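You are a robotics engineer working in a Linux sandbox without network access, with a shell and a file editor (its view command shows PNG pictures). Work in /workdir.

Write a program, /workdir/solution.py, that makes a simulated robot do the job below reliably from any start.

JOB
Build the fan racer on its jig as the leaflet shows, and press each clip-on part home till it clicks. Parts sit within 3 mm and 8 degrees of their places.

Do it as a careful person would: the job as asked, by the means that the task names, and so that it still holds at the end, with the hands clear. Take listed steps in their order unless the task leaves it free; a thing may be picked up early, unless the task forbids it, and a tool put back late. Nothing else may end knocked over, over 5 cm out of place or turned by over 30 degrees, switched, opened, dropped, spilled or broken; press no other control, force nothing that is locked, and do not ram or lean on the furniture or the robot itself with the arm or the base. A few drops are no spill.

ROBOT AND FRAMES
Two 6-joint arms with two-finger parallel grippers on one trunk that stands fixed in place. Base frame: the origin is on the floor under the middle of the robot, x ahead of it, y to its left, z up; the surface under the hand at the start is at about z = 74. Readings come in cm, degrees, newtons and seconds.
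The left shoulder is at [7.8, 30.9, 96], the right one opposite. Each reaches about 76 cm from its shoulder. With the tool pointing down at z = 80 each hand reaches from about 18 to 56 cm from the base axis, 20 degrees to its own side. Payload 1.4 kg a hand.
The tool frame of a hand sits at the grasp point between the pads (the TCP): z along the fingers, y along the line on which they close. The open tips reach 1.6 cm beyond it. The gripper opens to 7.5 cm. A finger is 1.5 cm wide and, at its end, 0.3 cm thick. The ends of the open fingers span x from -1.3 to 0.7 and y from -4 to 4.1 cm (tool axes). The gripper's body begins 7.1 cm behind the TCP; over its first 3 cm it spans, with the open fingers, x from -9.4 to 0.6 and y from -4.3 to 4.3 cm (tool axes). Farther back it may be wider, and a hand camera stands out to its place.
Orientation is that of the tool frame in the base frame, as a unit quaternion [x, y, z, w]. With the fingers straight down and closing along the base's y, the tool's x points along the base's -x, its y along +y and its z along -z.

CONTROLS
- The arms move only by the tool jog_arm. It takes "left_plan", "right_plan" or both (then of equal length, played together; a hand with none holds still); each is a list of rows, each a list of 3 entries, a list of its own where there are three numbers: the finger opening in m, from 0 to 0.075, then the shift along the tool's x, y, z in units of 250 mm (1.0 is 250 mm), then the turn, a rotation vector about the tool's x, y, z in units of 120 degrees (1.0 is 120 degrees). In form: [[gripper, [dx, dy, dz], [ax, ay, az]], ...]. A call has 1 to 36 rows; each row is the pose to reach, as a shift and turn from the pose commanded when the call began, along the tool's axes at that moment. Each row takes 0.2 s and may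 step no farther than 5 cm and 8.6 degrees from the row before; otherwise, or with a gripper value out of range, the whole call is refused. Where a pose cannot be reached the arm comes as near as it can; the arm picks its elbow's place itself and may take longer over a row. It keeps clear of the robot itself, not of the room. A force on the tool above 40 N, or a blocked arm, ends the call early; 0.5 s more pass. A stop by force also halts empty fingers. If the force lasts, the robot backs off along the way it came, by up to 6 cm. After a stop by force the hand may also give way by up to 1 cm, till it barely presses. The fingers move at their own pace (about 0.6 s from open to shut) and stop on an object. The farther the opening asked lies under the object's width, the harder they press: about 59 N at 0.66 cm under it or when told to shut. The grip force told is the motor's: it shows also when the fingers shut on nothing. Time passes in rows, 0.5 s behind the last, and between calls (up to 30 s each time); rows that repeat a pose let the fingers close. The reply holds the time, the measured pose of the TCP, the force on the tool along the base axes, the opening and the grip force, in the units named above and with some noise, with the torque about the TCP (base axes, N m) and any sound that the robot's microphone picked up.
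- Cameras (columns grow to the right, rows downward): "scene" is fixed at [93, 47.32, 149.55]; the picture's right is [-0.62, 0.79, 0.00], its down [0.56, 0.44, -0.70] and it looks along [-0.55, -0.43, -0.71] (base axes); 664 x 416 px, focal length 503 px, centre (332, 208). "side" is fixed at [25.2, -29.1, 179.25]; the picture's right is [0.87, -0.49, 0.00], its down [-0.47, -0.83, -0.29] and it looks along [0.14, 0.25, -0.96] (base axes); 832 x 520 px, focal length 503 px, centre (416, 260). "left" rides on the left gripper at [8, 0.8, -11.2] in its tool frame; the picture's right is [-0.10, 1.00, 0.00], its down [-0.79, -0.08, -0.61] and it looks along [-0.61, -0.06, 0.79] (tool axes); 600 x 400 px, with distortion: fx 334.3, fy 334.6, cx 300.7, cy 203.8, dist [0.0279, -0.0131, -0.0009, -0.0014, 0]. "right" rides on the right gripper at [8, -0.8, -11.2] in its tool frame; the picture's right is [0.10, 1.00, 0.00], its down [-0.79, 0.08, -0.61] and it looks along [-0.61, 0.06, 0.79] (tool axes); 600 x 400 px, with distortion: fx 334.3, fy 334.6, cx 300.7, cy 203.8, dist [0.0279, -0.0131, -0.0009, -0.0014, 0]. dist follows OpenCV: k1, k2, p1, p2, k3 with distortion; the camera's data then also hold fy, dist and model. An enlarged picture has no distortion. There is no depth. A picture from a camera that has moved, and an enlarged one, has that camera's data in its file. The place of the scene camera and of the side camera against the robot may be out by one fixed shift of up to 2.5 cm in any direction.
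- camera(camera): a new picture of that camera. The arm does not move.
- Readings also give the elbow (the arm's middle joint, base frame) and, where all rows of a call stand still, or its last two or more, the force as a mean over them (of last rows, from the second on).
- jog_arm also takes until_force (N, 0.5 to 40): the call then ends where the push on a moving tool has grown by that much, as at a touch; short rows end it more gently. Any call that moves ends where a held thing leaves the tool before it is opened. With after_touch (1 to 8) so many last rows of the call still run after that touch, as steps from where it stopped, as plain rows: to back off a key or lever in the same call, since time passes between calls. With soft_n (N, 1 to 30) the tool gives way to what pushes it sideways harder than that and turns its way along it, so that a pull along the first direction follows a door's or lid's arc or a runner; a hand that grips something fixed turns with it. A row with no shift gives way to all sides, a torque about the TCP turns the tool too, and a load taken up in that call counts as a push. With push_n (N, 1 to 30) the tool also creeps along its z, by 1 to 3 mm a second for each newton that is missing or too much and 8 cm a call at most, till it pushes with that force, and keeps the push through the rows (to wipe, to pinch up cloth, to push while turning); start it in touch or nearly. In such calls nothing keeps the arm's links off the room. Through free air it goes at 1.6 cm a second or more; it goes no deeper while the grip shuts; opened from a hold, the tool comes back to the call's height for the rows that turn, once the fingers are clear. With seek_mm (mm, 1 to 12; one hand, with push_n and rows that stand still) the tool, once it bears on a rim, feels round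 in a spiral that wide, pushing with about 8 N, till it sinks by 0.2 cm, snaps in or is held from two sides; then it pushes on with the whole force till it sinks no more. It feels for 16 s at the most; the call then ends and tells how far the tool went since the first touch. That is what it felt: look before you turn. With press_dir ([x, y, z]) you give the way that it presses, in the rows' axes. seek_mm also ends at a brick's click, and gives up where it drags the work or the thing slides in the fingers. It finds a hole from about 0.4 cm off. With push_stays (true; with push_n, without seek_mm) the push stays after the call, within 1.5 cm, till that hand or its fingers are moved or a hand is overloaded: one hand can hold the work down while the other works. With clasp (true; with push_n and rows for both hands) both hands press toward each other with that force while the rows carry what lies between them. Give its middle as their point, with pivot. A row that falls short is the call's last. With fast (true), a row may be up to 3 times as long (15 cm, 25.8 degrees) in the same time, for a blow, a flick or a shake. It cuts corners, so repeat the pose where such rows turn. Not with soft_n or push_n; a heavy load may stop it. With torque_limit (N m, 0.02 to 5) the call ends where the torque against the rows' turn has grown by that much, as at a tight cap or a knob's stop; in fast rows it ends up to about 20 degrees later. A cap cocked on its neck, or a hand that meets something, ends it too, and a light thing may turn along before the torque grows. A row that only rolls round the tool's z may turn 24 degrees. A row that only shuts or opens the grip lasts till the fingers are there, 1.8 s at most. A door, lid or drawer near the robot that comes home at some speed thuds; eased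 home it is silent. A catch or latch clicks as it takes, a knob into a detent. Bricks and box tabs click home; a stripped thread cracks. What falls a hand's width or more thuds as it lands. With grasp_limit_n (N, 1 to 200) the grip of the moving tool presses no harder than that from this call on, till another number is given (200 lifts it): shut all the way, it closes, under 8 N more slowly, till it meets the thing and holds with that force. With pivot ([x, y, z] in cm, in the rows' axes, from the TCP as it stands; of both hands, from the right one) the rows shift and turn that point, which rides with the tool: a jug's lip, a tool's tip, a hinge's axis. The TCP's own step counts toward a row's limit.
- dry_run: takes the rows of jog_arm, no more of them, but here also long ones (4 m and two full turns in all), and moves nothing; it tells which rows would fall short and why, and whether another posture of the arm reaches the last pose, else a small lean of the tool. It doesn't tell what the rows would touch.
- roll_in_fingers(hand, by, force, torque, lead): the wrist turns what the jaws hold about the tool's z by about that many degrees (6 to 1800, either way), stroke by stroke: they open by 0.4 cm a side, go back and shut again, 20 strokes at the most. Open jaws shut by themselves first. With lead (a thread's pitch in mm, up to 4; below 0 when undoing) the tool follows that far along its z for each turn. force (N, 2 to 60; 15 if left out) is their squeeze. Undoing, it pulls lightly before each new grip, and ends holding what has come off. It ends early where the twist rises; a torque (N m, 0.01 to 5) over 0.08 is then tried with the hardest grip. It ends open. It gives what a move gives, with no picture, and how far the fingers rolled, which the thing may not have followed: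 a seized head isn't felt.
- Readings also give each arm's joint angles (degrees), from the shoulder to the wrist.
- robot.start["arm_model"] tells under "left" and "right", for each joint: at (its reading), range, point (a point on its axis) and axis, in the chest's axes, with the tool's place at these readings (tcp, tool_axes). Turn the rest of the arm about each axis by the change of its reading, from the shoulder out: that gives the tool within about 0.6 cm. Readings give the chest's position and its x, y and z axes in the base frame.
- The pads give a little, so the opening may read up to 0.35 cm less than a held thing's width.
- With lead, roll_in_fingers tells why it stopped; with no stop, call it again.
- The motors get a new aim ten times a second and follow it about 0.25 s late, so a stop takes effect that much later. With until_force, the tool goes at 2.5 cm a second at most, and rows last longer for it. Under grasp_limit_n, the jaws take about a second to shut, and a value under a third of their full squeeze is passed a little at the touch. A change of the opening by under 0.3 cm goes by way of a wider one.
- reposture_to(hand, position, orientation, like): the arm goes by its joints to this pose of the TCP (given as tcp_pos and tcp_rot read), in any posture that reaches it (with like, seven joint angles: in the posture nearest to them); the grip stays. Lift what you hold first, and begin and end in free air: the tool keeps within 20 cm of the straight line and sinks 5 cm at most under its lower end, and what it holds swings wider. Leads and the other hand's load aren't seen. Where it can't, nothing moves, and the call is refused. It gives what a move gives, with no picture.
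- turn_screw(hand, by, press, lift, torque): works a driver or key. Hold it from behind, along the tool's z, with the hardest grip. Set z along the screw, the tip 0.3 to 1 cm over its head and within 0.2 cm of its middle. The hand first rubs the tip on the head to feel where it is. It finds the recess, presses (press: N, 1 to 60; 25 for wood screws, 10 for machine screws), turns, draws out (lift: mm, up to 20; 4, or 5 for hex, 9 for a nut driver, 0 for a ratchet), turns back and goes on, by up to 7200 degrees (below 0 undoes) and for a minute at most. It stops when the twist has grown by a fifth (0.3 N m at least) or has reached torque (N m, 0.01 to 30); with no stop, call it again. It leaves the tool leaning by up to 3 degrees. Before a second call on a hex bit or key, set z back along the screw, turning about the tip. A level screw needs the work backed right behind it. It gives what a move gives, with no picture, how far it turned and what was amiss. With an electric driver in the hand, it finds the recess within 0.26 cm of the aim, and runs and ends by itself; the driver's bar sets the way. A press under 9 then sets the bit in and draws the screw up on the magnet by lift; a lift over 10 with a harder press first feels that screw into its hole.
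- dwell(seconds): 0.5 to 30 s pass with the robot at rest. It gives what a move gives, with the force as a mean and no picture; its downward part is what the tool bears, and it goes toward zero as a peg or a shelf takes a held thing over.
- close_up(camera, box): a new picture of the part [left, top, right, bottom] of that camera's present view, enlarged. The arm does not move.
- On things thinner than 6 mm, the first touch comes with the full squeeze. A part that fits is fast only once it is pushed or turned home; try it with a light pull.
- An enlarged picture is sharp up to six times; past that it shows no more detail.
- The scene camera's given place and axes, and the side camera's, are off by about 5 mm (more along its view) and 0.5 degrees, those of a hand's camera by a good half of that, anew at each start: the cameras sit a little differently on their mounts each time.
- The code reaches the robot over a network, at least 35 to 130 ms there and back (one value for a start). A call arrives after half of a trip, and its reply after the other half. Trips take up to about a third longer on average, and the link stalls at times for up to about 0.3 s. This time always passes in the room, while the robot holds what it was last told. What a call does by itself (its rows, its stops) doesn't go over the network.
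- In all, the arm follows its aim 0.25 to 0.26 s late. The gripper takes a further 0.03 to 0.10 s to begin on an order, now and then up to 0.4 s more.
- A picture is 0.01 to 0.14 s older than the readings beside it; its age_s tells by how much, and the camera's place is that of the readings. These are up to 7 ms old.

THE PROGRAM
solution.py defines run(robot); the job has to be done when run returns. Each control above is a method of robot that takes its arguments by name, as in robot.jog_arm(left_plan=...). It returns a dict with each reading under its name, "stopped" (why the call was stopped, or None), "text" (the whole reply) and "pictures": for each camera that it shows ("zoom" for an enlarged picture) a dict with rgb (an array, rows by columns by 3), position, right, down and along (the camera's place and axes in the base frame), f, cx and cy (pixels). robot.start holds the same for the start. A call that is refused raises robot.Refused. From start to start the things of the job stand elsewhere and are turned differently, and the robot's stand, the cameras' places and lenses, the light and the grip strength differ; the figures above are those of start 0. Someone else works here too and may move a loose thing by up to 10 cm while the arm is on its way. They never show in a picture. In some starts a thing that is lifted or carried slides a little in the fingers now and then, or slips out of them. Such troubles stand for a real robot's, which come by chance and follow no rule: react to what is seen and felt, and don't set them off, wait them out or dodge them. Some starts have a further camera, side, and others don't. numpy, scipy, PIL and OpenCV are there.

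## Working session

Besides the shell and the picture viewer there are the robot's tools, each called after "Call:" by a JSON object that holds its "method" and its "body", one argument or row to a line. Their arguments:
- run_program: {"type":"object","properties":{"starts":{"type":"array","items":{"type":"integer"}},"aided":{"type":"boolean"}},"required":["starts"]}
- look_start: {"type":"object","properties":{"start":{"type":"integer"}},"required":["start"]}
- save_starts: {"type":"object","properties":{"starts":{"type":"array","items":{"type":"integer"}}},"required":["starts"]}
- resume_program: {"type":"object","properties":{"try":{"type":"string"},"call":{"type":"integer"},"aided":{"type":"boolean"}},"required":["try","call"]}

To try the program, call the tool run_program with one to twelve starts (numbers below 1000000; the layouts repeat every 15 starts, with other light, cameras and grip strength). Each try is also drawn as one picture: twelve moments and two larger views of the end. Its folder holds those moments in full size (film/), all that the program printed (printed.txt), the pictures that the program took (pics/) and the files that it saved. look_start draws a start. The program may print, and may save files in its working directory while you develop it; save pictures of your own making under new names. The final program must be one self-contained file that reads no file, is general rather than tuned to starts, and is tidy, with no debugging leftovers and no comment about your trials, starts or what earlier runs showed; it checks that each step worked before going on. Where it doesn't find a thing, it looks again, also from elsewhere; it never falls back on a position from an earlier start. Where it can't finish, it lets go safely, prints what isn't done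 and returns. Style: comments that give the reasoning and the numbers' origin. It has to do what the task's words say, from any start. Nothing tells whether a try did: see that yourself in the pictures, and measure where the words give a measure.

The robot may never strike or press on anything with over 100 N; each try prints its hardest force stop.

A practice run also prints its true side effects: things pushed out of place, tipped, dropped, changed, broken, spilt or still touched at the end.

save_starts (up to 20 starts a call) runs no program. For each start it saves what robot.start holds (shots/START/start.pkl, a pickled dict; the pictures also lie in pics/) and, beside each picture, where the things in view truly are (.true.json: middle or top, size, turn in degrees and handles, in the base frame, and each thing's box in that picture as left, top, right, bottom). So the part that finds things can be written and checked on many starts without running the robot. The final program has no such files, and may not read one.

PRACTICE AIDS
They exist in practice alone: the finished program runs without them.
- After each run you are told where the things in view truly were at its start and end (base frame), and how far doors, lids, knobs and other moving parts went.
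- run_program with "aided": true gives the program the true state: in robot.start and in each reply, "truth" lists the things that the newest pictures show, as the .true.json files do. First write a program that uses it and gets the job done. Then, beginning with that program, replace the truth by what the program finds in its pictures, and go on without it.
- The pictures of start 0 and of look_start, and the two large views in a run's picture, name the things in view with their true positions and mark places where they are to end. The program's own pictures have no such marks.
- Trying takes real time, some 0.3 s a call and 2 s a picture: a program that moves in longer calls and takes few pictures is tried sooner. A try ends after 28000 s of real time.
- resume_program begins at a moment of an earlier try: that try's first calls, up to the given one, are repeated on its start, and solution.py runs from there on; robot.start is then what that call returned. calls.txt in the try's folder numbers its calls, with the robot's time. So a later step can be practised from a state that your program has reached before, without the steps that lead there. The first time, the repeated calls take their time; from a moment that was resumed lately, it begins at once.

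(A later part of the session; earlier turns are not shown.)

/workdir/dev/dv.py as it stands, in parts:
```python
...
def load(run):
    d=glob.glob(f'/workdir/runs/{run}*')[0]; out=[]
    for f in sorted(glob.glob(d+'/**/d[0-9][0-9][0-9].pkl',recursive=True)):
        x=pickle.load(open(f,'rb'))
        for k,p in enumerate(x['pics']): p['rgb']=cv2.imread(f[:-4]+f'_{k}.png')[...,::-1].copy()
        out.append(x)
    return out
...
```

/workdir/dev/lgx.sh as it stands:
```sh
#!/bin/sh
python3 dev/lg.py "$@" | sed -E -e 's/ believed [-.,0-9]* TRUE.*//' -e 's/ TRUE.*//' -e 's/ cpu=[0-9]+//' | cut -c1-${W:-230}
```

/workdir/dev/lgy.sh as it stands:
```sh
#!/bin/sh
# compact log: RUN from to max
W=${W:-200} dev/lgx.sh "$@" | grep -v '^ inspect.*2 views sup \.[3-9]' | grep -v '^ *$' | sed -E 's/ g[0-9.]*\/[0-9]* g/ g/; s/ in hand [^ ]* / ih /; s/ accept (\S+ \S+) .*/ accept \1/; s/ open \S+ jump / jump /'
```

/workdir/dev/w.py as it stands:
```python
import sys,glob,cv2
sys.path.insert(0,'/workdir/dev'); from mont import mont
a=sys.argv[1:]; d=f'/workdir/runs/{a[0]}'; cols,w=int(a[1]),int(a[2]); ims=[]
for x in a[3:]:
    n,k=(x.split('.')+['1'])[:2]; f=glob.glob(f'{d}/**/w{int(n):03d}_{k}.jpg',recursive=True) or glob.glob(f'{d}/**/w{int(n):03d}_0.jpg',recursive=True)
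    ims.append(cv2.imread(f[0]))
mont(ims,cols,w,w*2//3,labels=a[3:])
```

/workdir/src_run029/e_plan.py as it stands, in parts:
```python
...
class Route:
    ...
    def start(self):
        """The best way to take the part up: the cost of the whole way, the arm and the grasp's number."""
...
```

View /workdir/dev/v.png

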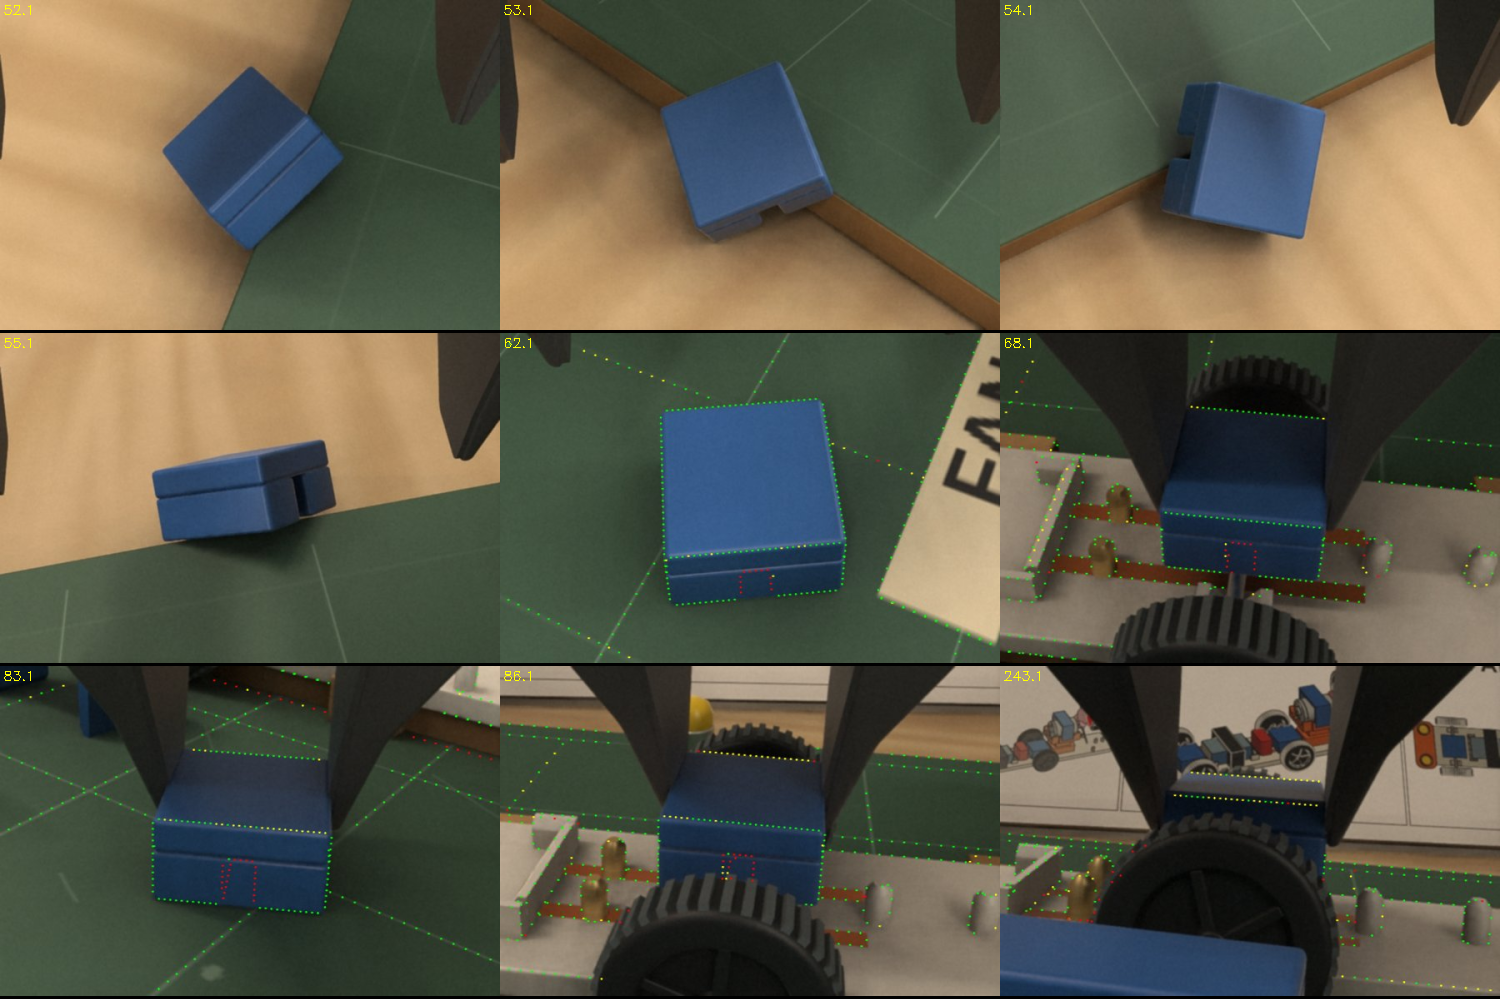

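```bash
cd /workdir && cat src/f_find.py; cat dev/replay.py
```

```text
# ---------------------------------------------------------------------------------------------
# Finding the mat, the leaflet and the parts by their colours and outlines.
# ---------------------------------------------------------------------------------------------
def level_grid(xs, ys, z):
    return np.stack(np.meshgrid(xs, ys, [z], indexing="ij"), -1)[:, :, 0]


def find_mat(picture):
    """Roughly where a fixed camera sees the mat: where a rectangle of its size covers most green and least wood."""
    view, places, found = View(picture, Node(camera_pose(picture))), level_grid(np.arange(10, 100, 0.5), np.arange(-75, 75, 0.5), MAT_Z), []
    for cast_ in ((0, 0, 0), (0.1, -0.1, 0), (-0.07, 0.08, 0)):       # plain, warm and cold light
        odds = paint_odds(view.rgb, cast_)
        seen = cv2.remap(odds[..., MAT] - odds[..., WOOD], view.pixels(places).astype(np.float32), None, cv2.INTER_LINEAR)
        merit = cv2.blur(seen, tuple(int(4 * half) for half in MAT_HALF[::-1]), borderType=cv2.BORDER_CONSTANT)
        found.append((merit.max(), shift(*places.reshape(-1, 3)[merit.argmax()])))
    return max(found, key=lambda pair: pair[0])


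class Clues:
    """What each spot of a view says for (up to 1) or against (down to -1) a part of each paint being there,
    rather than the mat, the table or the chassis. Hidden spots and those of known parts say nothing."""
    CELL = 2

    def __init__(self, view, fixed, known=()):
        self.view, grid = view, view.grid(self.CELL)
        self.rays = view.rays(grid.reshape(-1, 2))
        behind = cast(view.eye.T[:3, 3], self.rays, view.solids(fixed))[2].reshape(grid.shape[:2])
        like = paint_likes(view.colours(grid), view.tint)
        like[..., ROOM] = (like[..., [ROOM, STEEL, WHITE, BLACK]] * (1, 0.6, 1, 0.25)).max(-1)     # the floor is grey, the robot black
        behind[behind < 0] = ROOM
        ground = np.zeros(behind.shape, np.float32)
        for paint in np.unique(behind):     # the model's edges may be a spot off
            ground = np.maximum(ground, like[..., paint] * cv2.dilate((behind == paint).astype(np.uint8), np.ones((3, 3))))
        other = 0.2 * like.max(-1)
        says = (like - (ground + 0.4 * other)[..., None]) / (like + (ground + other)[..., None])
        says[..., CHROME] = 0       # it mirrors the mat
        self.says, self.open = np.moveaxis(says, -1, 0)[:HIDDEN].astype(np.float16), np.ones(behind.shape, bool)
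        border = np.pad(np.zeros(np.subtract(behind.shape, 2), bool), 1, constant_values=True)
        self.hush(border | (behind == HIDDEN))
        for thing in known:
            self.cover(thing)

    def hush(self, spots):
        spots = cv2.dilate(spots.astype(np.uint8), np.ones((3, 3))) > 0
        self.says[:, spots], self.open[spots] = 0, False

    def cover(self, thing):
        self.hush((cast(self.view.eye.T[:3, 3], self.rays, [(thing.shape, thing.node.T)])[1] == 0).reshape(self.open.shape))

    def spots(self, points):
        """The rows and columns of some points; the border takes all that lie outside."""
        at = np.clip(self.view.pixels(points) / self.CELL, 0, np.array(self.open.shape[::-1]) - 1).astype(int)
        return at[..., 1], at[..., 0]

    def worth(self, point, radius):
        """How well it shows what lies round a point."""
        distance = norm(self.view.eye.T[:3, 3] - point)
        return self.open[self.spots(point + radius * ALL_ROUND * (1, 1, 0.5))].mean() ** 2 * min(self.view.f / distance / 14, 1)

    def judge(self, shape, point, blur):
        """A function that tells for some poses near a point how many square cm speak for the shape and how many it covers."""
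        middles, paints, areas = shape.skin
        view, used, (height, width) = self.view, np.unique(paints), self.open.shape
        sigma = blur * view.f / norm(view.eye.T[:3, 3] - point) / self.CELL
        maps = np.array([cv2.GaussianBlur(self.says[p].astype(np.float32), (0, 0), sigma) for p in used])
        maps[:, [0, -1]] = maps[:, :, [0, -1]] = 0
        layer, maps = (np.searchsorted(used, paints) * height * width).astype(np.int32), maps.ravel()
        lens = np.array([[view.f, 0, view.centre[0]], [0, view.f, view.centre[1]], [0, 0, self.CELL]]) @ inv(view.eye.T)[:3]
        points = np.c_[middles, np.ones(len(middles))].T.astype(np.float32)

        def rate(poses):
            u, v, depth = ((lens @ poses).astype(np.float32).reshape(-1, 4) @ points).reshape(len(poses), 3, -1).swapaxes(0, 1)
            spot = layer + np.clip(v / depth, 0, height - 1).astype(np.int32) * width + np.clip(u / depth, 0, width - 1).astype(np.int32)
            to_eye = unit(((view.eye.T[:3, 3] - poses[:, :3, 3])[:, None] @ poses[:, :3, :3])[:, 0] - shape.middle)
            near = np.exp(30 * (to_eye @ ALL_ROUND.T - 1)).astype(np.float32)
            shown = near / near.sum(1, keepdims=True) @ areas
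            return (shown * maps[spot]).sum(1), shown.sum(1)
        return rate


def mean_say(clues, points, paint):
    """What the views that see them say on the whole about a paint at some points."""
    total, count = 0, 0.3
    for clue in clues:
        spots = clue.spots(points)
        weight = clue.open[spots] * np.minimum(35 / norm(points - clue.view.eye.T[:3, 3], axis=-1), 1) ** 2
        total, count = total + weight * clue.says[paint][spots], count + weight
    return total / count


def find_leaflet(clues, mat):
    """The leaflet's pose, from where its white lower margin ends on the table; None if that isn't seen."""
    xs, ys = np.arange(15, 36, 0.25), np.arange(-48, 48, 0.25)
    white = mean_say(clues, apply(mat, level_grid(xs, ys, TABLE_Z - MAT_Z)), WHITE).astype(np.float32)
    found = []
    for yaw in np.arange(-16, 16.1, 0.5):
        x, y, _ = np.moveaxis(apply(turn(EZ, -yaw), level_grid(np.arange(-36, 37) / 4, np.arange(-100, 101) / 4, 0)), -1, 0)
        inside, around = (x > 0) & (x < 2) & (np.abs(y) < 21), (x > -1.5) & (x < 2) & (np.abs(y) < 24)
        merit = cv2.filter2D(white, -1, (inside / inside.sum() - (around ^ inside) / (around ^ inside).sum()).astype(np.float32),
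                             borderType=cv2.BORDER_CONSTANT)
        row, column = np.unravel_index(merit.argmax(), merit.shape)
        found.append((merit.max(), mat @ shift(xs[row], ys[column], TABLE_Z - MAT_Z) @ turn(EZ, yaw)))
    merit, T = max(found, key=lambda pair: pair[0])
    return T if merit > 0.6 else None


def patches(clues, places, paint):
    """The patches of a paint among a grid of places, largest first, each as its points."""
    heat = cv2.blur(mean_say(clues, places, paint).astype(np.float32), (2, 2))
    count, labels = cv2.connectedComponents(cv2.dilate((heat > 0.12).astype(np.uint8), np.ones((3, 3))))
    found = [places[(labels == k) & (heat > 0.12)] for k in range(1, count)]
    return sorted(found, key=len, reverse=True)[:8]


def best_clues(clues, point, radius, count):
    """The few views that show a place best, from directions that differ."""
    worths, chosen = np.array([clue.worth(point, radius) for clue in clues]), []
    directions = unit([clue.view.eye.T[:3, 3] - point for clue in clues])
    least = 0.2 * worths.max()
    while len(chosen) < count and worths.max() > least:
        best = worths.argmax()
        chosen.append(clues[best])
        worths *= 1 - 0.5 * np.exp(12 * (directions @ directions[best] - 1))
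        worths[best] = 0
    return chosen


def is_gone(clues, thing):
    """Whether two views that have a good sight of a thing's place show the bare ground there, and none shows the thing."""
    centre = apply(thing.node.T, thing.shape.middle)
    says = [np.divide(*clue.judge(thing.shape, centre, 0.25)(thing.node.T[None]))[0]
            for clue in clues if clue.worth(centre, thing.shape.radius) > 0.35]
    return len(says) > 1 and max(says) < -0.3


CUBE = np.array([pose(R) for R in Rotation.create_group("O").as_matrix()])
FAINT = -0.12       # the least share that is worth a closer look: the ground blurs into a thin part


class Search:
    """Tries a shape in many poses on a patch, and breeds those that the clues speak for."""

    def __init__(self, kind, clues, patch, ground, rng):
        self.kind, self.ground, self.rng = KINDS[kind], ground, rng
        self.shape = shape = SHAPES[kind]
        self.point, count = patch.mean(0), 900
        self.clues = best_clues(clues, self.point, min(shape.radius, 3), 4)
        self.merit, self.share, self.poses = -np.inf, -1, []
        if not self.clues:
            return
        # Most parts stand upright or lean a little; some lie on another side.
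        poses = np.where(rng.random((count, 1, 1)) < 0.6, np.eye(4), rng.choice(CUBE, count))
        poses = self.turned(poses, rng.normal(0, 0.35, (count, 3)) * (rng.random((count, 1)) < 0.4))
        poses = self.turned(poses, rng.uniform(-np.pi, np.pi, (count, 1)) * EZ)
        middles, paints, _ = shape.skin
        anchors = (rng.choice(middles[paints == self.kind.paint], count) - shape.middle) * rng.random((count, 1)) ** 0.5 + shape.middle
        poses[:, :3, 3] = rng.choice(patch, count) - (poses[:, :3, :3] @ anchors[..., None])[..., 0]
        poses = self.rested(poses)
        for blur, kept, step, rounds in ((0.4, 30, 1.0, 3), (0.25, 12, 0.45, 4), (0.15, 5, 0.2, 5)):
            self.judges = [clue.judge(shape, self.point, blur) for clue in self.clues]
            poses = self.distinct(poses, self.rate(poses)[0], kept)
            for _ in range(rounds):
                poses = self.bred(poses, step)
        merits, areas = self.rate(poses)
        self.poses, self.merit, self.share = poses[np.argsort(-merits)], merits.max(), merits.max() / areas[merits.argmax()]

    def rate(self, poses):
        """The clues' mean verdict, less a little for lying askew and for floating or sinking, and all for being off the table."""
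        merit, area = np.mean([judge(poses) for judge in self.judges], 0)
        askew = np.minimum(np.arccos(np.clip(np.abs(poses[:, 2, :3]).max(1), 0, 1)) / 0.15, 1) + (poses[:, 2, 2] < 0.7)
        off = self.ground.height(poses[:, :3, :3] @ self.shape.middle + poses[:, :3, 3]) < TABLE_Z - 1
        return merit - area * (0.015 * askew + 0.06 * np.minimum(np.abs(self.heights(poses)), 2) + off), area

    def heights(self, poses):
        points = np.vstack([self.shape.skin[0][::3], self.shape.hull[::len(self.shape.hull) // 50 + 1]])
        return self.ground.clearance(points @ poses[:, :3, :3].swapaxes(1, 2) + poses[:, None, :3, 3], 0)

    def rested(self, poses, which=1):
        poses[:, 2, 3] -= self.heights(poses) * which
        return poses

    def turned(self, poses, vectors):
        """Each pose turned about the shape's middle."""
        new = poses.copy()
        new[:, :3, :3] = Rotation.from_rotvec(vectors).as_matrix() @ poses[:, :3, :3]
        new[:, :3, 3] += (poses[:, :3, :3] - new[:, :3, :3]) @ self.shape.middle
        return new

    def distinct(self, poses, merits, count):
        poses, kept = poses[np.argsort(-merits)], []
        while len(poses) and len(kept) < count:
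            kept.append(poses[0])
            poses = poses[norm((poses - poses[0])[:, :3], axis=(1, 2)) > 0.6]
        return np.array(kept)

    def bred(self, poses, step, brood=14):
        young, rng = np.repeat(poses, brood, 0), self.rng
        size = step * rng.uniform(0.3, 1.3, (len(young), 1))
        size[::brood] = 0
        young = self.turned(young, rng.normal(0, 0.3, (len(young), 3)) * size * np.where(rng.random(size.shape) < 0.5, 1, EZ))
        young[:, :3, 3] += rng.normal(0, 0.5, (len(young), 3)) * size
        young = self.rested(young, (rng.random(len(young)) < 0.75) & (size[:, 0] > 0))
        return young[self.rate(young)[0].reshape(-1, brood).argmax(1) + brood * np.arange(len(poses))]

    def rivals(self):
        """The best pose, and those others that the colours can hardly tell from it: it may be the other way round."""
        best, about = self.poses[0], shift(*self.shape.middle)
        turned = np.vstack([self.poses, self.rested(best @ about @ CUBE @ inv(about))])
        for step in (0.3, 0.2):
            turned = self.bred(turned, step, 8)
        merits, areas = self.rate(turned)
        kept = []
        for k in np.argsort(-merits):
            if merits[k] > merits.max() - 0.13 * areas[k] and not any(self.kind.same(turned[k], T) for T in kept):
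                kept.append(turned[k])
        return [self.kind.righted(T) for T in kept[:8]]


class Verdict:
    """The pose of a part that some close views bear out best, the share of its edges that they show there
    (support), and by how much it beats the next best way that the part might lie (margin)."""

    def __init__(self, search, views, others):
        self.search, self.views, self.others = search, views, others
        tried = [self.fitted(T) for T in search.rivals()]
        for _ in range(3):      # the colours may leave a leaning part some ten degrees off, too far for the edges to pull it in
            best = self.ranked(tried)[0]
            if best.support < 0.35:
                tried += [self.fitted(T) for T in search.turned(np.array([best.T] * 6), search.rng.normal(0, 0.15, (6, 3)))]
                about = shift(*search.shape.middle)
                tried.append(self.fitted(self.ranked(tried)[0].T @ about @ turn(EZ, 180) @ inv(about)))
        best, *rest = self.ranked(tried)
        self.T, self.support = search.kind.righted(best.T), best.support
        self.margin = min((best.score - other.score for other in rest if not search.kind.same(other.T, best.T)), default=1)

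    def fitted(self, T):
        thing = Thing(self.search.shape, Node(T, 0.3, 8))
        support, _, weight = Fit(self.views, self.others + [thing], (0.35, 0.18, 0.08)).support(thing)
        merit, area = self.search.rate(thing.node.T[None])
        return SimpleNamespace(T=thing.node.T, support=support, weight=weight, merit=merit[0], area=area[0])

    def ranked(self, tried):
        """Edges that are found speak for a pose and missing ones against it (some 15 % are found by chance);
        its colours count too, and so does standing upright."""
        weight, area = (max(np.mean([getattr(t, name) for t in tried]), 1e-6) for name in ("weight", "area"))
        for t in tried:
            upright = self.search.kind.righted(t.T)[2, 2] > 0.7
            t.score = (t.support - 0.15) * t.weight / weight + 0.5 * t.merit / area + 0.08 * upright
        return sorted(tried, key=lambda t: -t.score)


def identify(clues, places, kinds, ground, rng, shunned=()):
    """Finds as many as it can of some parts among a grid of places, as pairs of kind and pose. Parts of one
    colour vie for the patches: the pairing that explains most wins. Shunned are pairs of a kind and a point."""
    kinds, found, least = list(kinds), [], 0.1
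    while kinds:
        seen = {paint: patches(clues, places, paint) for paint in {KINDS[kind].paint for kind in kinds}}
        searches = [(kind, Search(kind, clues, patch, ground, rng)) for kind in dict.fromkeys(kinds) for patch in seen[KINDS[kind].paint]]
        taken, waiting = [], set()
        for kind, search in sorted(searches, key=lambda pair: -pair[1].merit):
            if search.share < least or kind not in kinds or kind in waiting:
                continue
            shape, T = search.shape, search.kind.righted(search.poses[0])
            centre = apply(T, shape.middle)
            if any(kind == other and norm(centre - point) < 2.5 for other, point in shunned):
                continue
            if any(norm(centre - point) < 0.7 * (shape.radius + radius) for point, radius in taken):
                waiting.add(kind)       # it is tried again without what has been explained
                continue
            taken.append((centre, shape.radius))
            found.append((kind, T))
            kinds.remove(kind)
            for clue in clues:
                clue.cover(Thing(shape, T))
        if not taken and least == FAINT:
            break
        least = least if taken else FAINT
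    return found
exec(open('dev/setup.py').read())
def run_views(run,first,last,s):
    """locked whole views number first..last (in order of taking)"""
    f=f'/tmp/rv_{run}_{first}_{last}.pkl'; M=matpose(s); fixed=[Thing(MAT_SHAPE,M,lines=MAT_LINES),Thing(CHASSIS_SHAPE,M@CHASSIS_ON_MAT)]
    files=[x for x in sorted(glob.glob(f'runs/{run}/pics/*_zoom.json'),key=lambda x:int(x.split('/')[-1].split('_')[0]))]
    out=[]; poses=pickle.load(open(f,'rb')) if os.path.exists(f) else {}
    for x in files[first-1:last]:
        d=json.load(open(x)); d['rgb']=cv2.imread(x[:-4]+'png')[...,::-1].copy(); T=camera_pose(d); side='left' if T[1,3]>0 else 'right'; sg=SIDES[side]
        e=camera_pose(dict(position=(8,.8*sg,-11.2),right=unit((-.1*sg,1,0)),down=unit((-.79,-.08*sg,-.61)),along=unit((-.61,-.06*sg,.79))))
        v=View(d,Node(T if poses.get(x) is None else poses[x],1.2,4),np.zeros(3),(hand_model(.6),inv(e))); v.tint=mat_tint(v,fixed)
        if x not in poses:
            align_roughly(v,fixed,rng); v.tint=mat_tint(v,fixed); fit=Fit([v],fixed,(1.2,.7,.4,.2,.12)); poses[x]=v.eye.T
            if fit.support(printed=True)[0]<.25: poses[x]=None
        if poses[x] is None: continue
        v.eye=Node(poses[x]); v.tint=mat_tint(v,fixed); out.append(v)
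    pickle.dump({k:p for k,p in poses.items()},open(f,'wb'))
    return out,fixed,M
```

```bash
cd /workdir && W=230 dev/lgy.sh 029_start34 5 6 60; echo ======; W=230 dev/lgy.sh 029_start35 8 10 70
```

```text
STEP 5 jumper t=425
   (way short by 1.8)
 take right cost 19.0 w 2.60/4.9 weak 1.9 tilt 24   (astray) [-42.72  67.91  46.23  87.4    6.68  19.23] [-43.06  70.47  42.16  90.38   6.34  20.66]
 [.82 .03 1] [.75 .04 1] g2.57/49 off .15 sup .29 ih -.27,.18,.52 84
 jump .02,.04,.01 set down at [-8. -5.  1.] tilt 90 sup .78 .0,.0,1.6° -.22,.18,.04 86
 take right cost 12.9 w 2.60/4.9 weak 2.4 tilt 41 [.79 .04 1] [.77 .05 1] TR fingers don't get to the jumper 90
 inspect jumper 3 views sup .59 margin .05 at [-8.7 -4.   .7] tilt 90 93
 take right cost 15.2 w 2.60/4.9 weak 2.0 tilt 18 [.77 .05 1] [.61 .05 1] TR fingers don't get to the jumper 95
 inspect jumper 5 views sup .57 margin .06 at [-8.7 -4.   .7] tilt 89 100
 take right cost 15.2 w 2.60/4.9 weak 4.0 tilt 35 [.78 .04 1] [.75 .04 1] g2.54/49 off .48 sup .86 ih -.20,-.03,-.39 103
 jump -.03,.03,-.06 set down at [-8. -5.  0.] tilt 0 sup .70 -.1,-.4,.4° -.69,-.22,.01 105
 take right cost 4.2 w 2.60/4.9 weak 1.6 tilt 6 [.89 .03 0] [.85 .03 0] TR fingers don't get to the jumper 109
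 take right cost 5.1 w 2.60/4.9 weak 1.9 tilt 24 [.89 .03 0] [.83 .02 0] TR fingers don't get to the jumper 113
 take right cost 8.2 w 2.60/4.9 weak 3.6 tilt 6 [.88 .03 0] [.86 .04 0] TR fingers don't get to the jumper 117
 take right cost 9.1 w 2.60/4.9 weak 3.9 tilt 24 [.90 .03 0] [.83 .02 0] TR fingers don't get to the jumper 121
 take right cost 11.3 w 2.60/4.9 weak 3.8 tilt 42 [.83 .02 0] [.73 .02 1] TR fingers don't get to the jumper 125
 take right cost 11.7 w 1.40/3.7 weak 2.0 tilt 12 [.83 .03 0] [.84 .02 0] g1.33/49 off .47 sup .26 ih .35,.37,.62 130
 (not direct after all) jump -.03,-.01,-.05 set down at [ -7. -12.   0.] tilt 0 sup .19 -.1,-.0,.9° -.19,.40,0 132
   LOST clamp [-12.92 -16.85   1.56]
survey 13: 4 views [('clamp', [-11.0, -25.0])] missing []
 take right cost 12.2 w 2.60/4.9 weak 5.6 tilt 5 [.83 .03 1] [.83 .03 1] g2.54/49 off .36 sup .45 ih .10,.52,.33 141
 (not direct after all) jump -.03,-.08,-.05 set down at [ -8. -12.   0.] tilt 0 sup .32 .1,.0,1.4° -.19,.26,0 143
END cpu 93.565523351
======
STEP 8 lamp t=640
 take left cost 10.7 w 1.50/3.8 weak 3.2 tilt 10 [.66 .06 2] [.59 .07 2] g1.35/56 off .14 sup .48 ih .02,-.14,.01 127
 (noslid .39>.52 .15 6) in (noslid .27>.47 .45 20) h.27 (noslid .32>.37 .09 4) (.07,0) <snap> F0:-.08,.01,.03 HOME 130
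 jump -.06,-.04,.19 end .47 accept .21 6.0
STEP 9 lamp t=691
 take left cost 27.2 w 1.50/3.8 weak 5.7 tilt 19 [.51 .03 2] [0 .03 2] TR lamp doesn't lie as it did 135
 take left cost 34.0 w 1.50/3.8 weak 9.6 tilt 24 [.55 .10 3] [0 .10 3] TR lamp doesn't lie as it did 139
 take left cost 31.1 w 1.50/3.8 weak 8.1 tilt 23 [.30 .02 0] [0 .02 0] TR lamp doesn't lie as it did 143
 take left cost 34.4 w 1.50/2.1 weak 9.3 tilt 20 [.77 .04 1] [0 .04 1] TR lamp doesn't lie as it did 147
 take left cost 37.7 w 1.50/3.8 weak 11.3 tilt 21 [.73 .05 1] [0 .05 1] TR lamp doesn't lie as it did 151
 askew [28, 50, 51, 38, 44, 48, 45, 99, 99, 36, 51, 54, 52]
 take left cost 40.4 w 1.50/3.8 weak 13.3 tilt 20 [.79 .06 2] [0 .06 2] TR lamp doesn't lie as it did 155
 askew [33, 54, 49, 39, 49, 50, 52, 99, 99, 37, 43, 58, 56]
 take left cost 44.7 w 1.50/3.8 weak 17.7 tilt 19 [.73 .07 2] [0 .07 2] TR lamp doesn't lie as it did 159
 askew [32, 99, 99, 47, 49, 50, 52, 99, 99, 38, 56, 57, 57]
 take left cost 44.1 w 1.50/3.8 weak 22.6 tilt 21 [.76 .09 3] [.03 .09 3] TR lamp doesn't lie as it did 163
 askew [32, 52, 99, 49, 51, 52, 51, 99, 99, 51, 39, 59, 61]
 take left cost 44.0 w 1.50/3.8 weak 24.6 tilt 21 [.62 .12 5] [0 .12 5] TR lamp doesn't lie as it did 167
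 askew [39, 99, 56, 51, 57, 58, 59, 99, 99, 38, 51, 66, 63]
 take left cost 25.8 w 1.50/3.7 weak 8.2 tilt 22 [.63 .08 2] [.26 .08 2] g1.38/52 off .06 sup .08 ih .21,.30,-.14 173
 SLID .21 27.2,5.5,.0° .23,-.76,-.52 174
 in (.02,-.01) F0:-.14,-.06,1.13 F3:-.12,-.10,1.23 F6:-.11,-.13,1.23 miss 177
  in [.05 .05] (.09,.04) (.05,.13) (.05,.06) F0:.07,.19,.62 F3:.10,.22,.67 F6:.11,.23,.70 miss 181
  in [ .05 -.15] (.09,-.10) (-.02,.02) F0:-.04,-.28,1.09 F3:-.04,-.29,1.17 F6:-.02,-.32,1.21 miss 184
  in [-.15  .1 ] (0,.02) F0:-.05,.17,.59 F3:-.04,.18,.67 F6:-.01,.20,.72 miss 186
  in [ .2  -.05] (.10,-.07) (-.09,.11) (-.04,.10) (-.04,.06) F0:.10,.15,.62 F3:.09,.18,.72 F6:.12,.22,.70 miss 191
  in [-.2 -.1] (.06,.05) F0:-.21,-.09,1.10 F3:-.18,-.08,1.19 F6:-.12,-.04,1.20 miss 193
 jump .21,.48,.39 set down at [ 9. 10.  0.] tilt 24 sup .03 1.2,.8,-.7° .12,-.07,.14 195
 inspect lamp 2 views None 197
   LOST lamp [9.11 9.96 .98]
 TR lamp isn't where it was thought to be 197
survey 13: 6 views [] missing ['lamp']
survey 100: 18 views  missing []
 take left cost 27.9 w 1.50/2.9 weak 3.9 tilt 7 [.68 .03 3] [.60 .14 1] g1.35/56 off .12 sup .44 ih 0,-.01,-.08 226
 jump -.01,.01,.01 set down at [-10.  -3.   0.] tilt 13 sup .48 -.0,-15.6,1.2° -.14,-.03,-.20 228
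END cpu 230.516550538
```

```bash
cd /workdir && python3 dev/w.py 029_start34 3 500 107.0 108.0 109.0 111.0 113.0 121.0 89.0 90.0 129.0; cp dev/v.png dev/v2.png;  python3 dev/w.py 029_start35 3 500 133.0 134.1 135.1 135.0 146.1 147.1 172.1 173.1 174.1; head -c 600 runs/029_start34/calls.txt; cat dev/cj.py
```

```text
1 1.3 s reposture_to
2 3.5 s jog_arm
3 3.6 s close_up
4 6.1 s jog_arm
5 6.2 s close_up
6 9.5 s jog_arm
7 10.3 s reposture_to
8 13.9 s jog_arm
9 14.0 s close_up
10 16.3 s jog_arm
11 16.3 s close_up
12 19.9 s jog_arm
13 20.0 s close_up
14 26.7 s jog_arm
15 26.8 s close_up
16 33.2 s jog_arm
17 33.3 s close_up
18 35.6 s jog_arm
19 35.7 s close_up
20 38.0 s jog_arm
21 38.0 s close_up
22 44.3 s jog_arm
23 44.4 s close_up
24 46.7 s jog_arm
25 46.8 s close_up
26 54.5 s jog_arm
27 54.6 s close_up
28 61.0 s jog_arm
29 64.5 s jog_arm
30 64.5 s close_up
31 70.8 s jog_arm
32 70.9 s close_up
33 73.0 s jog_aexec(open('dev/lib.py').read())
# joints at the pictures of a run: cj.py RUN from to
import json
run=sys.argv[1]; lo,hi=int(sys.argv[2]),int(sys.argv[3])
j0={s:json.load(open(f'runs/{run}/pics/000_{s}.json')) for s in SIDES}
last=None
for f in sorted(glob.glob(f'runs/{run}/pics/*_zoom.json')):
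    n=int(f.split('/')[-1].split('_')[0])
    if not lo<=n<=hi: continue
    d=json.load(open(f)); C=camera_pose(d)
    if last is not None and apart(C,last)[0]<.01: continue
    last=C
    for s in SIDES:
        e=camera_pose(dict(position=(8,.8*SIDES[s],-11.2),right=unit((-.1*SIDES[s],1,0)),down=unit((-.79,-.08*SIDES[s],-.61)),along=unit((-.61,-.06*SIDES[s],.79))))
        T=C@inv(e); j=inverse(s,T)
        if T[1,3]*SIDES[s]>-8: print(n,s[0],'tcp',T[:3,3].round(1),'j',j.round(),'cam',C[:3,3].round(),'wr',apply(T,-WRIST_TO_TCP).round())
```

View /workdir/dev/v2.png

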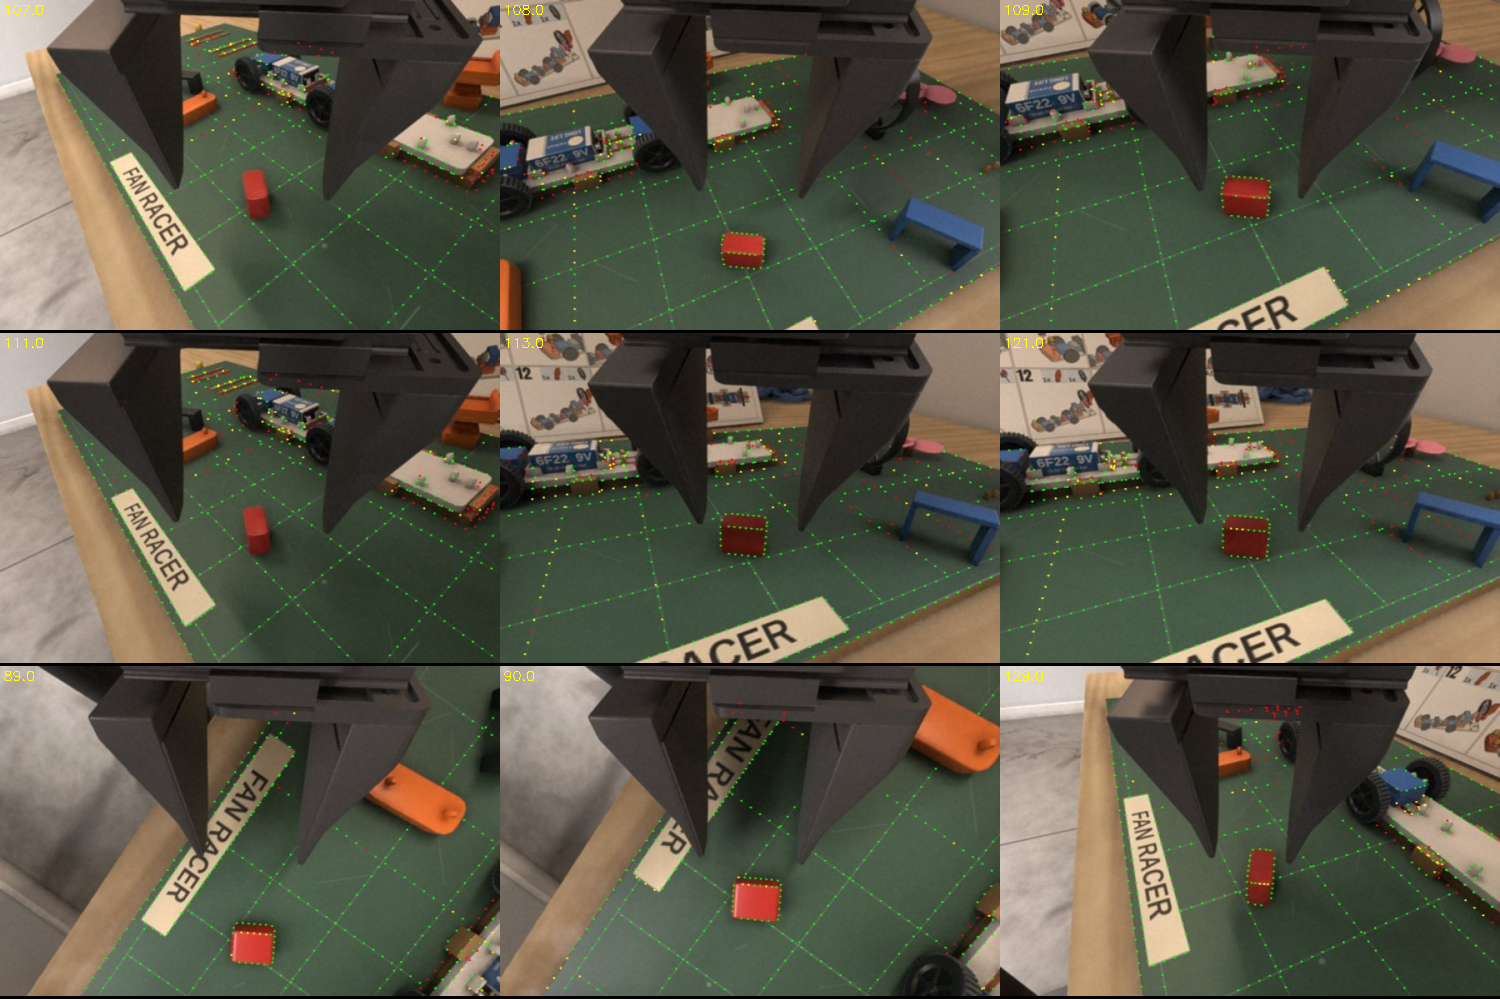

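View /workdir/dev/v.png

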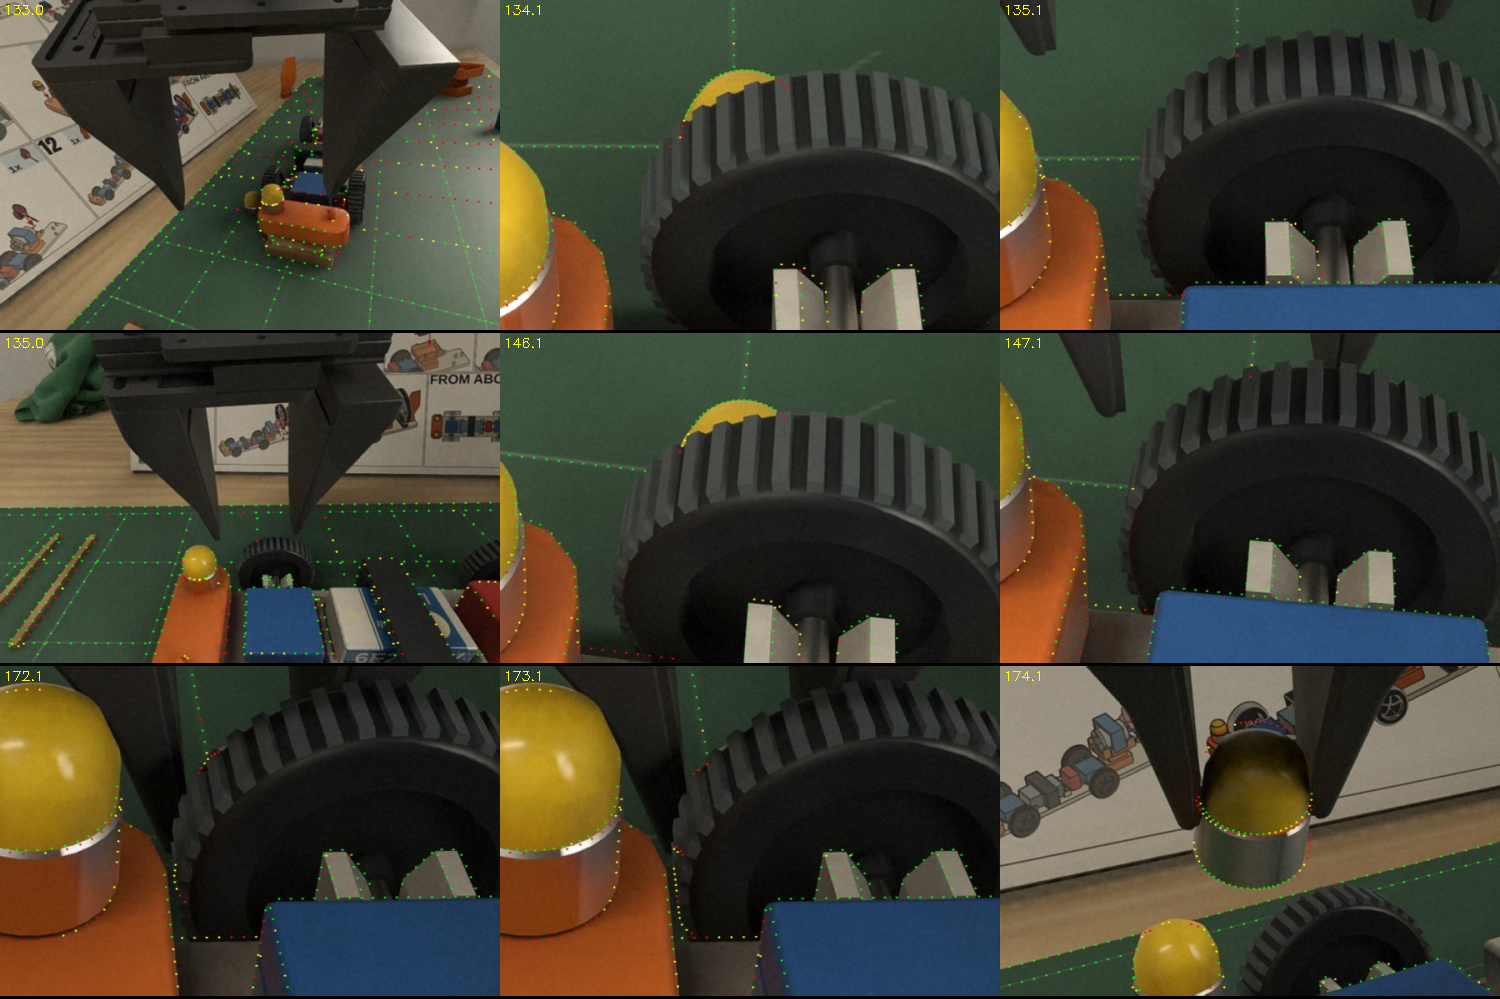

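```bash
cd /workdir && grep -n "reposture\|refus" runs/029_start34/calls.txt; grep -n "astray\|SHORT\|unlocked" runs/029_start*/log.txt | sed -E 's/.*(029_start[0-9]+).log.txt:([0-9]+):.*(\(astray.*|<SHORT.*|\(unlocked.*)/\1 \2 \3/' | cut -c1-200; python3 dev/cj.py 029_start34 100 125 2>&1 | head -30; python3 - <<'E'
import pickle
s=pickle.load(open('/workdir/shots/4/start.pkl','rb'))
for j in s['arm_model']['right']['joints'] if 'joints' in s['arm_model']['right'] else s['arm_model']['right']: print(j)
E
```

```text
1:1 1.3 s reposture_to
7:7 10.3 s reposture_to
314:314 445.2 s reposture_to
029_start30 38 (unlocked 0.09/173 0.03/88 doubt 1.0) 80
029_start30 75 (unlocked 0.99/5 0.00/0 doubt 1.1) 144
029_start30 109 (astray) [-41.31  45.09  81.68  61.08  15.92  44.89] [-44.09  47.83  81.41  56.87  16.21  45.21]
029_start30 110 (unlocked 0.00/0 0.00/0 doubt 0.9) 204
029_start30 111 (unlocked 0.00/0 0.00/0 doubt 0.9) 205
029_start30 112 (unlocked 0.00/0 0.00/0 doubt 0.9) 206
029_start34 38 (astray) [-42.72  67.91  46.23  87.4    6.68  19.23] [-43.06  70.47  42.16  90.38   6.34  20.66]
029_start35 58 (unlocked 1.00/1 0.00/0 doubt 0.9) 116
029_start38 122 (astray) [ 16.5   69.58  45.59  87.8  -23.65 -39.45] True
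029_start38 123 (astray) [ 16.55  70.43  45.25  87.95 -24.06 -39.56] True
029_start38 125 <SHORT row 3 (row 3: joint 4 at its end (1 is at the shoulder [ 17.  70.  45.  88. -24. -39.] > take right cost 11.8 w 5.50/7.5 weak 4.0 tilt 44 [0.62 0.06 0] [0.54 0.06 0] TROUBLE the
029_start39 24 <SHORT row 3 (row 3: joint 4 at its end (1 is at the shoulder [-36.  78.  31.  88. -15. -28.] > h0.39 (-6.90,-9.53) F0:-6.69,-9.40,0.44 F3:-6.87,-9.71,0.53 F6:-7.12,-10.00,0.48 miss 61
029_start39 25 <SHORT row 2 (row 2: joint 4 at its end (1 is at the shoulder [-36.  76.  36.  88. -15. -28.] > F0:-8.41,-11.49,0.32 F3:-8.64,-11.82,0.34 F6:-9.03,-12.48,0.30 miss 66
029_start39 26 <SHORT row 2 (row 2: joint 4 at its end (1 is at the shoulder [-36.  73.  41.  88. -15. -30.] > h0.37 open +1.22 jump -0.01,0.99,-0.17 set down at [-6.  6.  2.] tilt 0 sup 0.41 0.9,-0.5
029_start39 95 <SHORT row 5 (row 5: joint 4 at its end (1 is at the shoulder [ 31.  68.  30.  87.  -5. -55.] > end 0.37 accept 0.09 1.0 1.3,-1.0,0.4° 0.05,0.00,0.08 185
029_start41 78 (unlocked 0.87/13 0.00/0 doubt 0.9) 148
029_start43 87 (unlocked 0.10/196 0.01/61 doubt 0.9) 191
029_start44 67 (unlocked 0.91/10 0.00/0 doubt 1.1) 134
100 l tcp [46.6 -0.4 78.8] j [-40.  50.  79.  30.  17. -35.] cam [34.  1. 85.] wr [43. -1. 96.]
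100 r tcp [46.6 -0.4 78.8] j [ 38.  47.  84.  27. -16.  47.] cam [34.  1. 85.] wr [43. -1. 96.]
107 l tcp [46.6 -0.6 79. ] j [-40.  50.  78.  31.  17. -35.] cam [34.  0. 85.] wr [43. -1. 96.]
107 r tcp [46.6 -0.6 79. ] j [ 38.  47.  84.  26. -16.  47.] cam [34.  0. 85.] wr [43. -2. 96.]
113 l tcp [46.5 -0.6 78.8] j [-40.  50.  78.  30.  17. -36.] cam [34.  0. 85.] wr [43. -1. 96.]
113 r tcp [46.5 -0.6 78.8] j [ 38.  47.  85.  26. -16.  47.] cam [34.  0. 85.] wr [43. -2. 96.]
119 l tcp [45.5 -0.8 82.2] j [-41.  46.  78.  35.  18. -36.] cam [33.  0. 88.] wr [42. -1. 99.]
119 r tcp [45.5 -0.8 82.2] j [ 38.  41.  86.  31. -16.  48.] cam [33.  0. 88.] wr [42. -2. 99.]
122 l tcp [43.1 26.2 81.5] j [  1.  36.  97.  46.  -4. -44.] cam [36. 22. 93.] wr [46. 30. 98.]
at
range
point
axis
slides
tcp
tool_axes
```

```bash
cd /workdir && sed -n 18,34p runs/029_start39/log.txt | cut -c1-420; sed -n 308,320p runs/029_start34/calls.txt; grep -n reposture runs/029_start39/calls.txt runs/029_start38/calls.txt | tr '\n' ' '; python3 - <<'E'
import pickle
s=pickle.load(open('/workdir/shots/4/start.pkl','rb'))
print(s['arm_model']['right']['range'], s['arm_model']['right']['at'])
E
```

```text
 (-0.07,-0.37) F0:0.09,-0.02,0.31 F3:0.13,-0.05,0.28 F6:0.15,-0.12,0.28 miss 51
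  in [0.05 0.2 ] h0.47 h0.55 SLID 0.46 -5.4,-0.0,0.1° 0.01,0.19,-0.08 53
 (-2.08,-2.72) h0.42 SLID 0.24 -8.7,-0.0,-0.2° -0.00,0.22,-0.09 54
 (-2.92,-3.58) h0.34 SLID 0.27 -9.2,-0.0,0.0° 0.01,0.23,-0.28 55
 (-2.93,-3.87) h0.41 SLID 0.35 -3.8,-0.0,0.2° -0.00,0.08,-0.16 56
 (-7.19,-9.68) F0:-6.69,-9.07,0.48 F3:-6.81,-9.17,0.57 F6:-6.98,-9.37,0.58 miss 56
  in [-0.15 -0.15] <SHORT row 3 (row 3: joint 4 at its end (1 is at the shoulder [-36.  77.  30.  87. -15. -29.] > h0.41 <SHORT row 3 (row 3: joint 4 at its end (1 is at the shoulder [-36.  78.  31.  87. -15. -29.] > h0.39 (-6.95,-9.67) <SHORT row 3 (row 3: joint 4 at its end (1 is at the shoulder [-36.  78.  30.  88. -15. -29.] > <SHORT row 2 (row 2: joint 4 at its end (1 is at the shoulder [-36.  78.  30.  88. -15.
  in [-0.15  0.2 ] <SHORT row 3 (row 3: joint 4 at its end (1 is at the shoulder [-35.  77.  34.  87. -16. -30.] > h0.40 <SHORT row 7 (row 7: joint 4 at its end (1 is at the shoulder [-36.  77.  34.  88. -15. -28.] > <SHORT row 2 (row 2: joint 4 at its end (1 is at the shoulder [-36.  77.  34.  88. -15. -28.] > <SHORT row 2 (row 2: joint 4 at its end (1 is at the shoulder [-36.  77.  34.  88. -15. -28.] > <SHORT row 
 <SHORT row 2 (row 2: joint 4 at its end (1 is at the shoulder [-36.  73.  41.  88. -15. -30.] > h0.37 open +1.22 jump -0.01,0.99,-0.17 set down at [-6.  6.  2.] tilt 0 sup 0.41 0.9,-0.5,-0.4° -0.32,0.22,0.13 68
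 inspect wheels 2 views sup 0.38 margin 1.00 at [-6.3  6.2  1.9] tilt 1 70
 take right cost 6.4 w 3.72/6.0 weak 2.7 tilt 7 [0.46 0.01 1] [0.49 0.06 1] g3.74/7 g3.67/56 off 0.15 sup 0.49 in hand 0.5,-0.1,-0.5° -0.01,0.14,0.11 73
 h0.57  in [0. 0.] h0.55 h0.53 (0.01,0.03) F0:0.05,-0.06,0.01 HOME 76
 open +1.21 jump 0.06,-0.04,0.14 end 0.60 accept 0.23 0.8 0.8,-0.5,0.1° 0.03,-0.23,0.00 77
 TRUE | set 0.52,-0.22,0.60 t17 y-90.0 | set -10.48,0.08,0.60 t4 y90.0
STEP 2 keeper t=574 cpu=40
 inspect keeper 2 views sup 0.52 margin 0.05 at [13.9 -7.4  0.7] tilt 0 79
 take right cost 13.8 w 2.79/5.1 weak 5.4 tilt 30 [0.71 0.00 0] [0.72 0.02 0] g2.7/23 g2.68/57 off 0.12 sup 0.69 in hand 0.4,-0.2,0.5° -0.03,0.14,-0.18 82
308 429.9 s close_up
309 430.1 s close_up
310 433.6 s jog_arm
311 433.7 s close_up
312 433.8 s close_up
313 444.4 s jog_arm
314 445.2 s reposture_to
315 446.6 s jog_arm
316 446.7 s close_up
317 446.8 s close_up
318 448.7 s jog_arm
319 448.8 s close_up
320 448.9 s close_up
runs/029_start39/calls.txt:1:1 1.2 s reposture_to runs/029_start39/calls.txt:3:3 5.0 s reposture_to runs/029_start39/calls.txt:274:274 385.0 s reposture_to runs/029_start39/calls.txt:276:276 387.0 s reposture_to runs/029_start39/calls.txt:287:287 401.3 s reposture_to runs/029_start39/calls.txt:291:291 407.2 s reposture_to runs/029_start39/calls.txt:295:295 412.1 s reposture_to runs/029_start39/calls.txt:300:300 416.2 s reposture_to runs/029_start39/calls.txt:304:304 421.9 s reposture_to runs/029_start39/calls.txt:312:312 430.6 s reposture_to runs/029_start39/calls.txt:330:330 455.3 s reposture_to runs/029_start39/calls.txt:332:332 458.1 s reposture_to runs/029_start39/calls.txt:334:334 459.8 s reposture_to runs/029_start39/calls.txt:336:336 461.6 s reposture_to runs/029_start39/calls.txt:338:338 463.3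 s reposture_to runs/029_start39/calls.txt:340:340 465.1 s reposture_to runs/029_start39/calls.txt:342:342 466.9 s reposture_to runs/029_start39/calls.txt:344:344 468.6 s reposture_to runs/029_start39/calls.txt:348:348 470.8 s reposture_to runs/029_start39/calls.txt:350:350 472.6 s reposture_to runs/029_start39/calls.txt:352:352 474.4 s reposture_to runs/029_start39/calls.txt:354:354 476.1 s reposture_to runs/029_start39/calls.txt:356:356 477.8 s reposture_to runs/029_start39/calls.txt:358:358 479.6 s reposture_to runs/029_start39/calls.txt:360:360 481.4 s reposture_to runs/029_start39/calls.txt:362:362 483.1 s reposture_to runs/029_start39/calls.txt:366:366 485.6 s reposture_to runs/029_start39/calls.txt:368:368 487.4 s reposture_to runs/029_start39/calls.txt:370:370 489.1 s reposture_to runs/029_start39/calls.txt:372:372 490.9 s reposture_to runs/029_start39/calls.txt:374:374 492.6 s reposture_to runs/029_start39/calls.txt:376:376 494.4 s reposture_to runs/029_start39/calls.txt:378:378 496.1 s reposture_to runs/029_start39/calls.txt:380:380 497.9 s reposture_to runs/029_start39/calls.txt:384:384 500.5 s reposture_to runs/029_start39/calls.txt:386:386 502.2 s reposture_to runs/029_start39/calls.txt:388:388 504.0 s reposture_to runs/029_start39/calls.txt:390:390 505.7 s reposture_to runs/029_start39/calls.txt:392:392 507.4 s reposture_to runs/029_start39/calls.txt:394:394 509.2 s reposture_to runs/029_start39/calls.txt:396:396 510.9 s reposture_to runs/029_start39/calls.txt:398:398 512.7 s reposture_to runs/029_start39/calls.txt:402:402 514.8 s reposture_to runs/029_start39/calls.txt:404:404 516.6 s reposture_to runs/029_start39/calls.txt:410:410 523.8 s reposture_to runs/029_start39/calls.txt:946:946 1190.4 s reposture_to runs/029_start39/calls.txt:1129:1129 1431.5 s reposture_to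 runs/029_start38/calls.txt:1:1 1.3 s reposture_to runs/029_start38/calls.txt:3:3 5.2 s reposture_to runs/029_start38/calls.txt:1274:1274 1583.8 s reposture_to runs/029_start38/calls.txt:1276:1276 1585.7 s reposture_to runs/029_start38/calls.txt:1278:1278 1587.9 s reposture_to [[-148.0, 173.0], [-88.0, 118.0], [0.0, 0.0], [2.0, 175.0], [-88.0, 88.0], [2.0, 178.0], [-118.0, 118.0]] [13.45, 9.69, 0.0, 88.83, 81.26, 89.44, 13.33]
```

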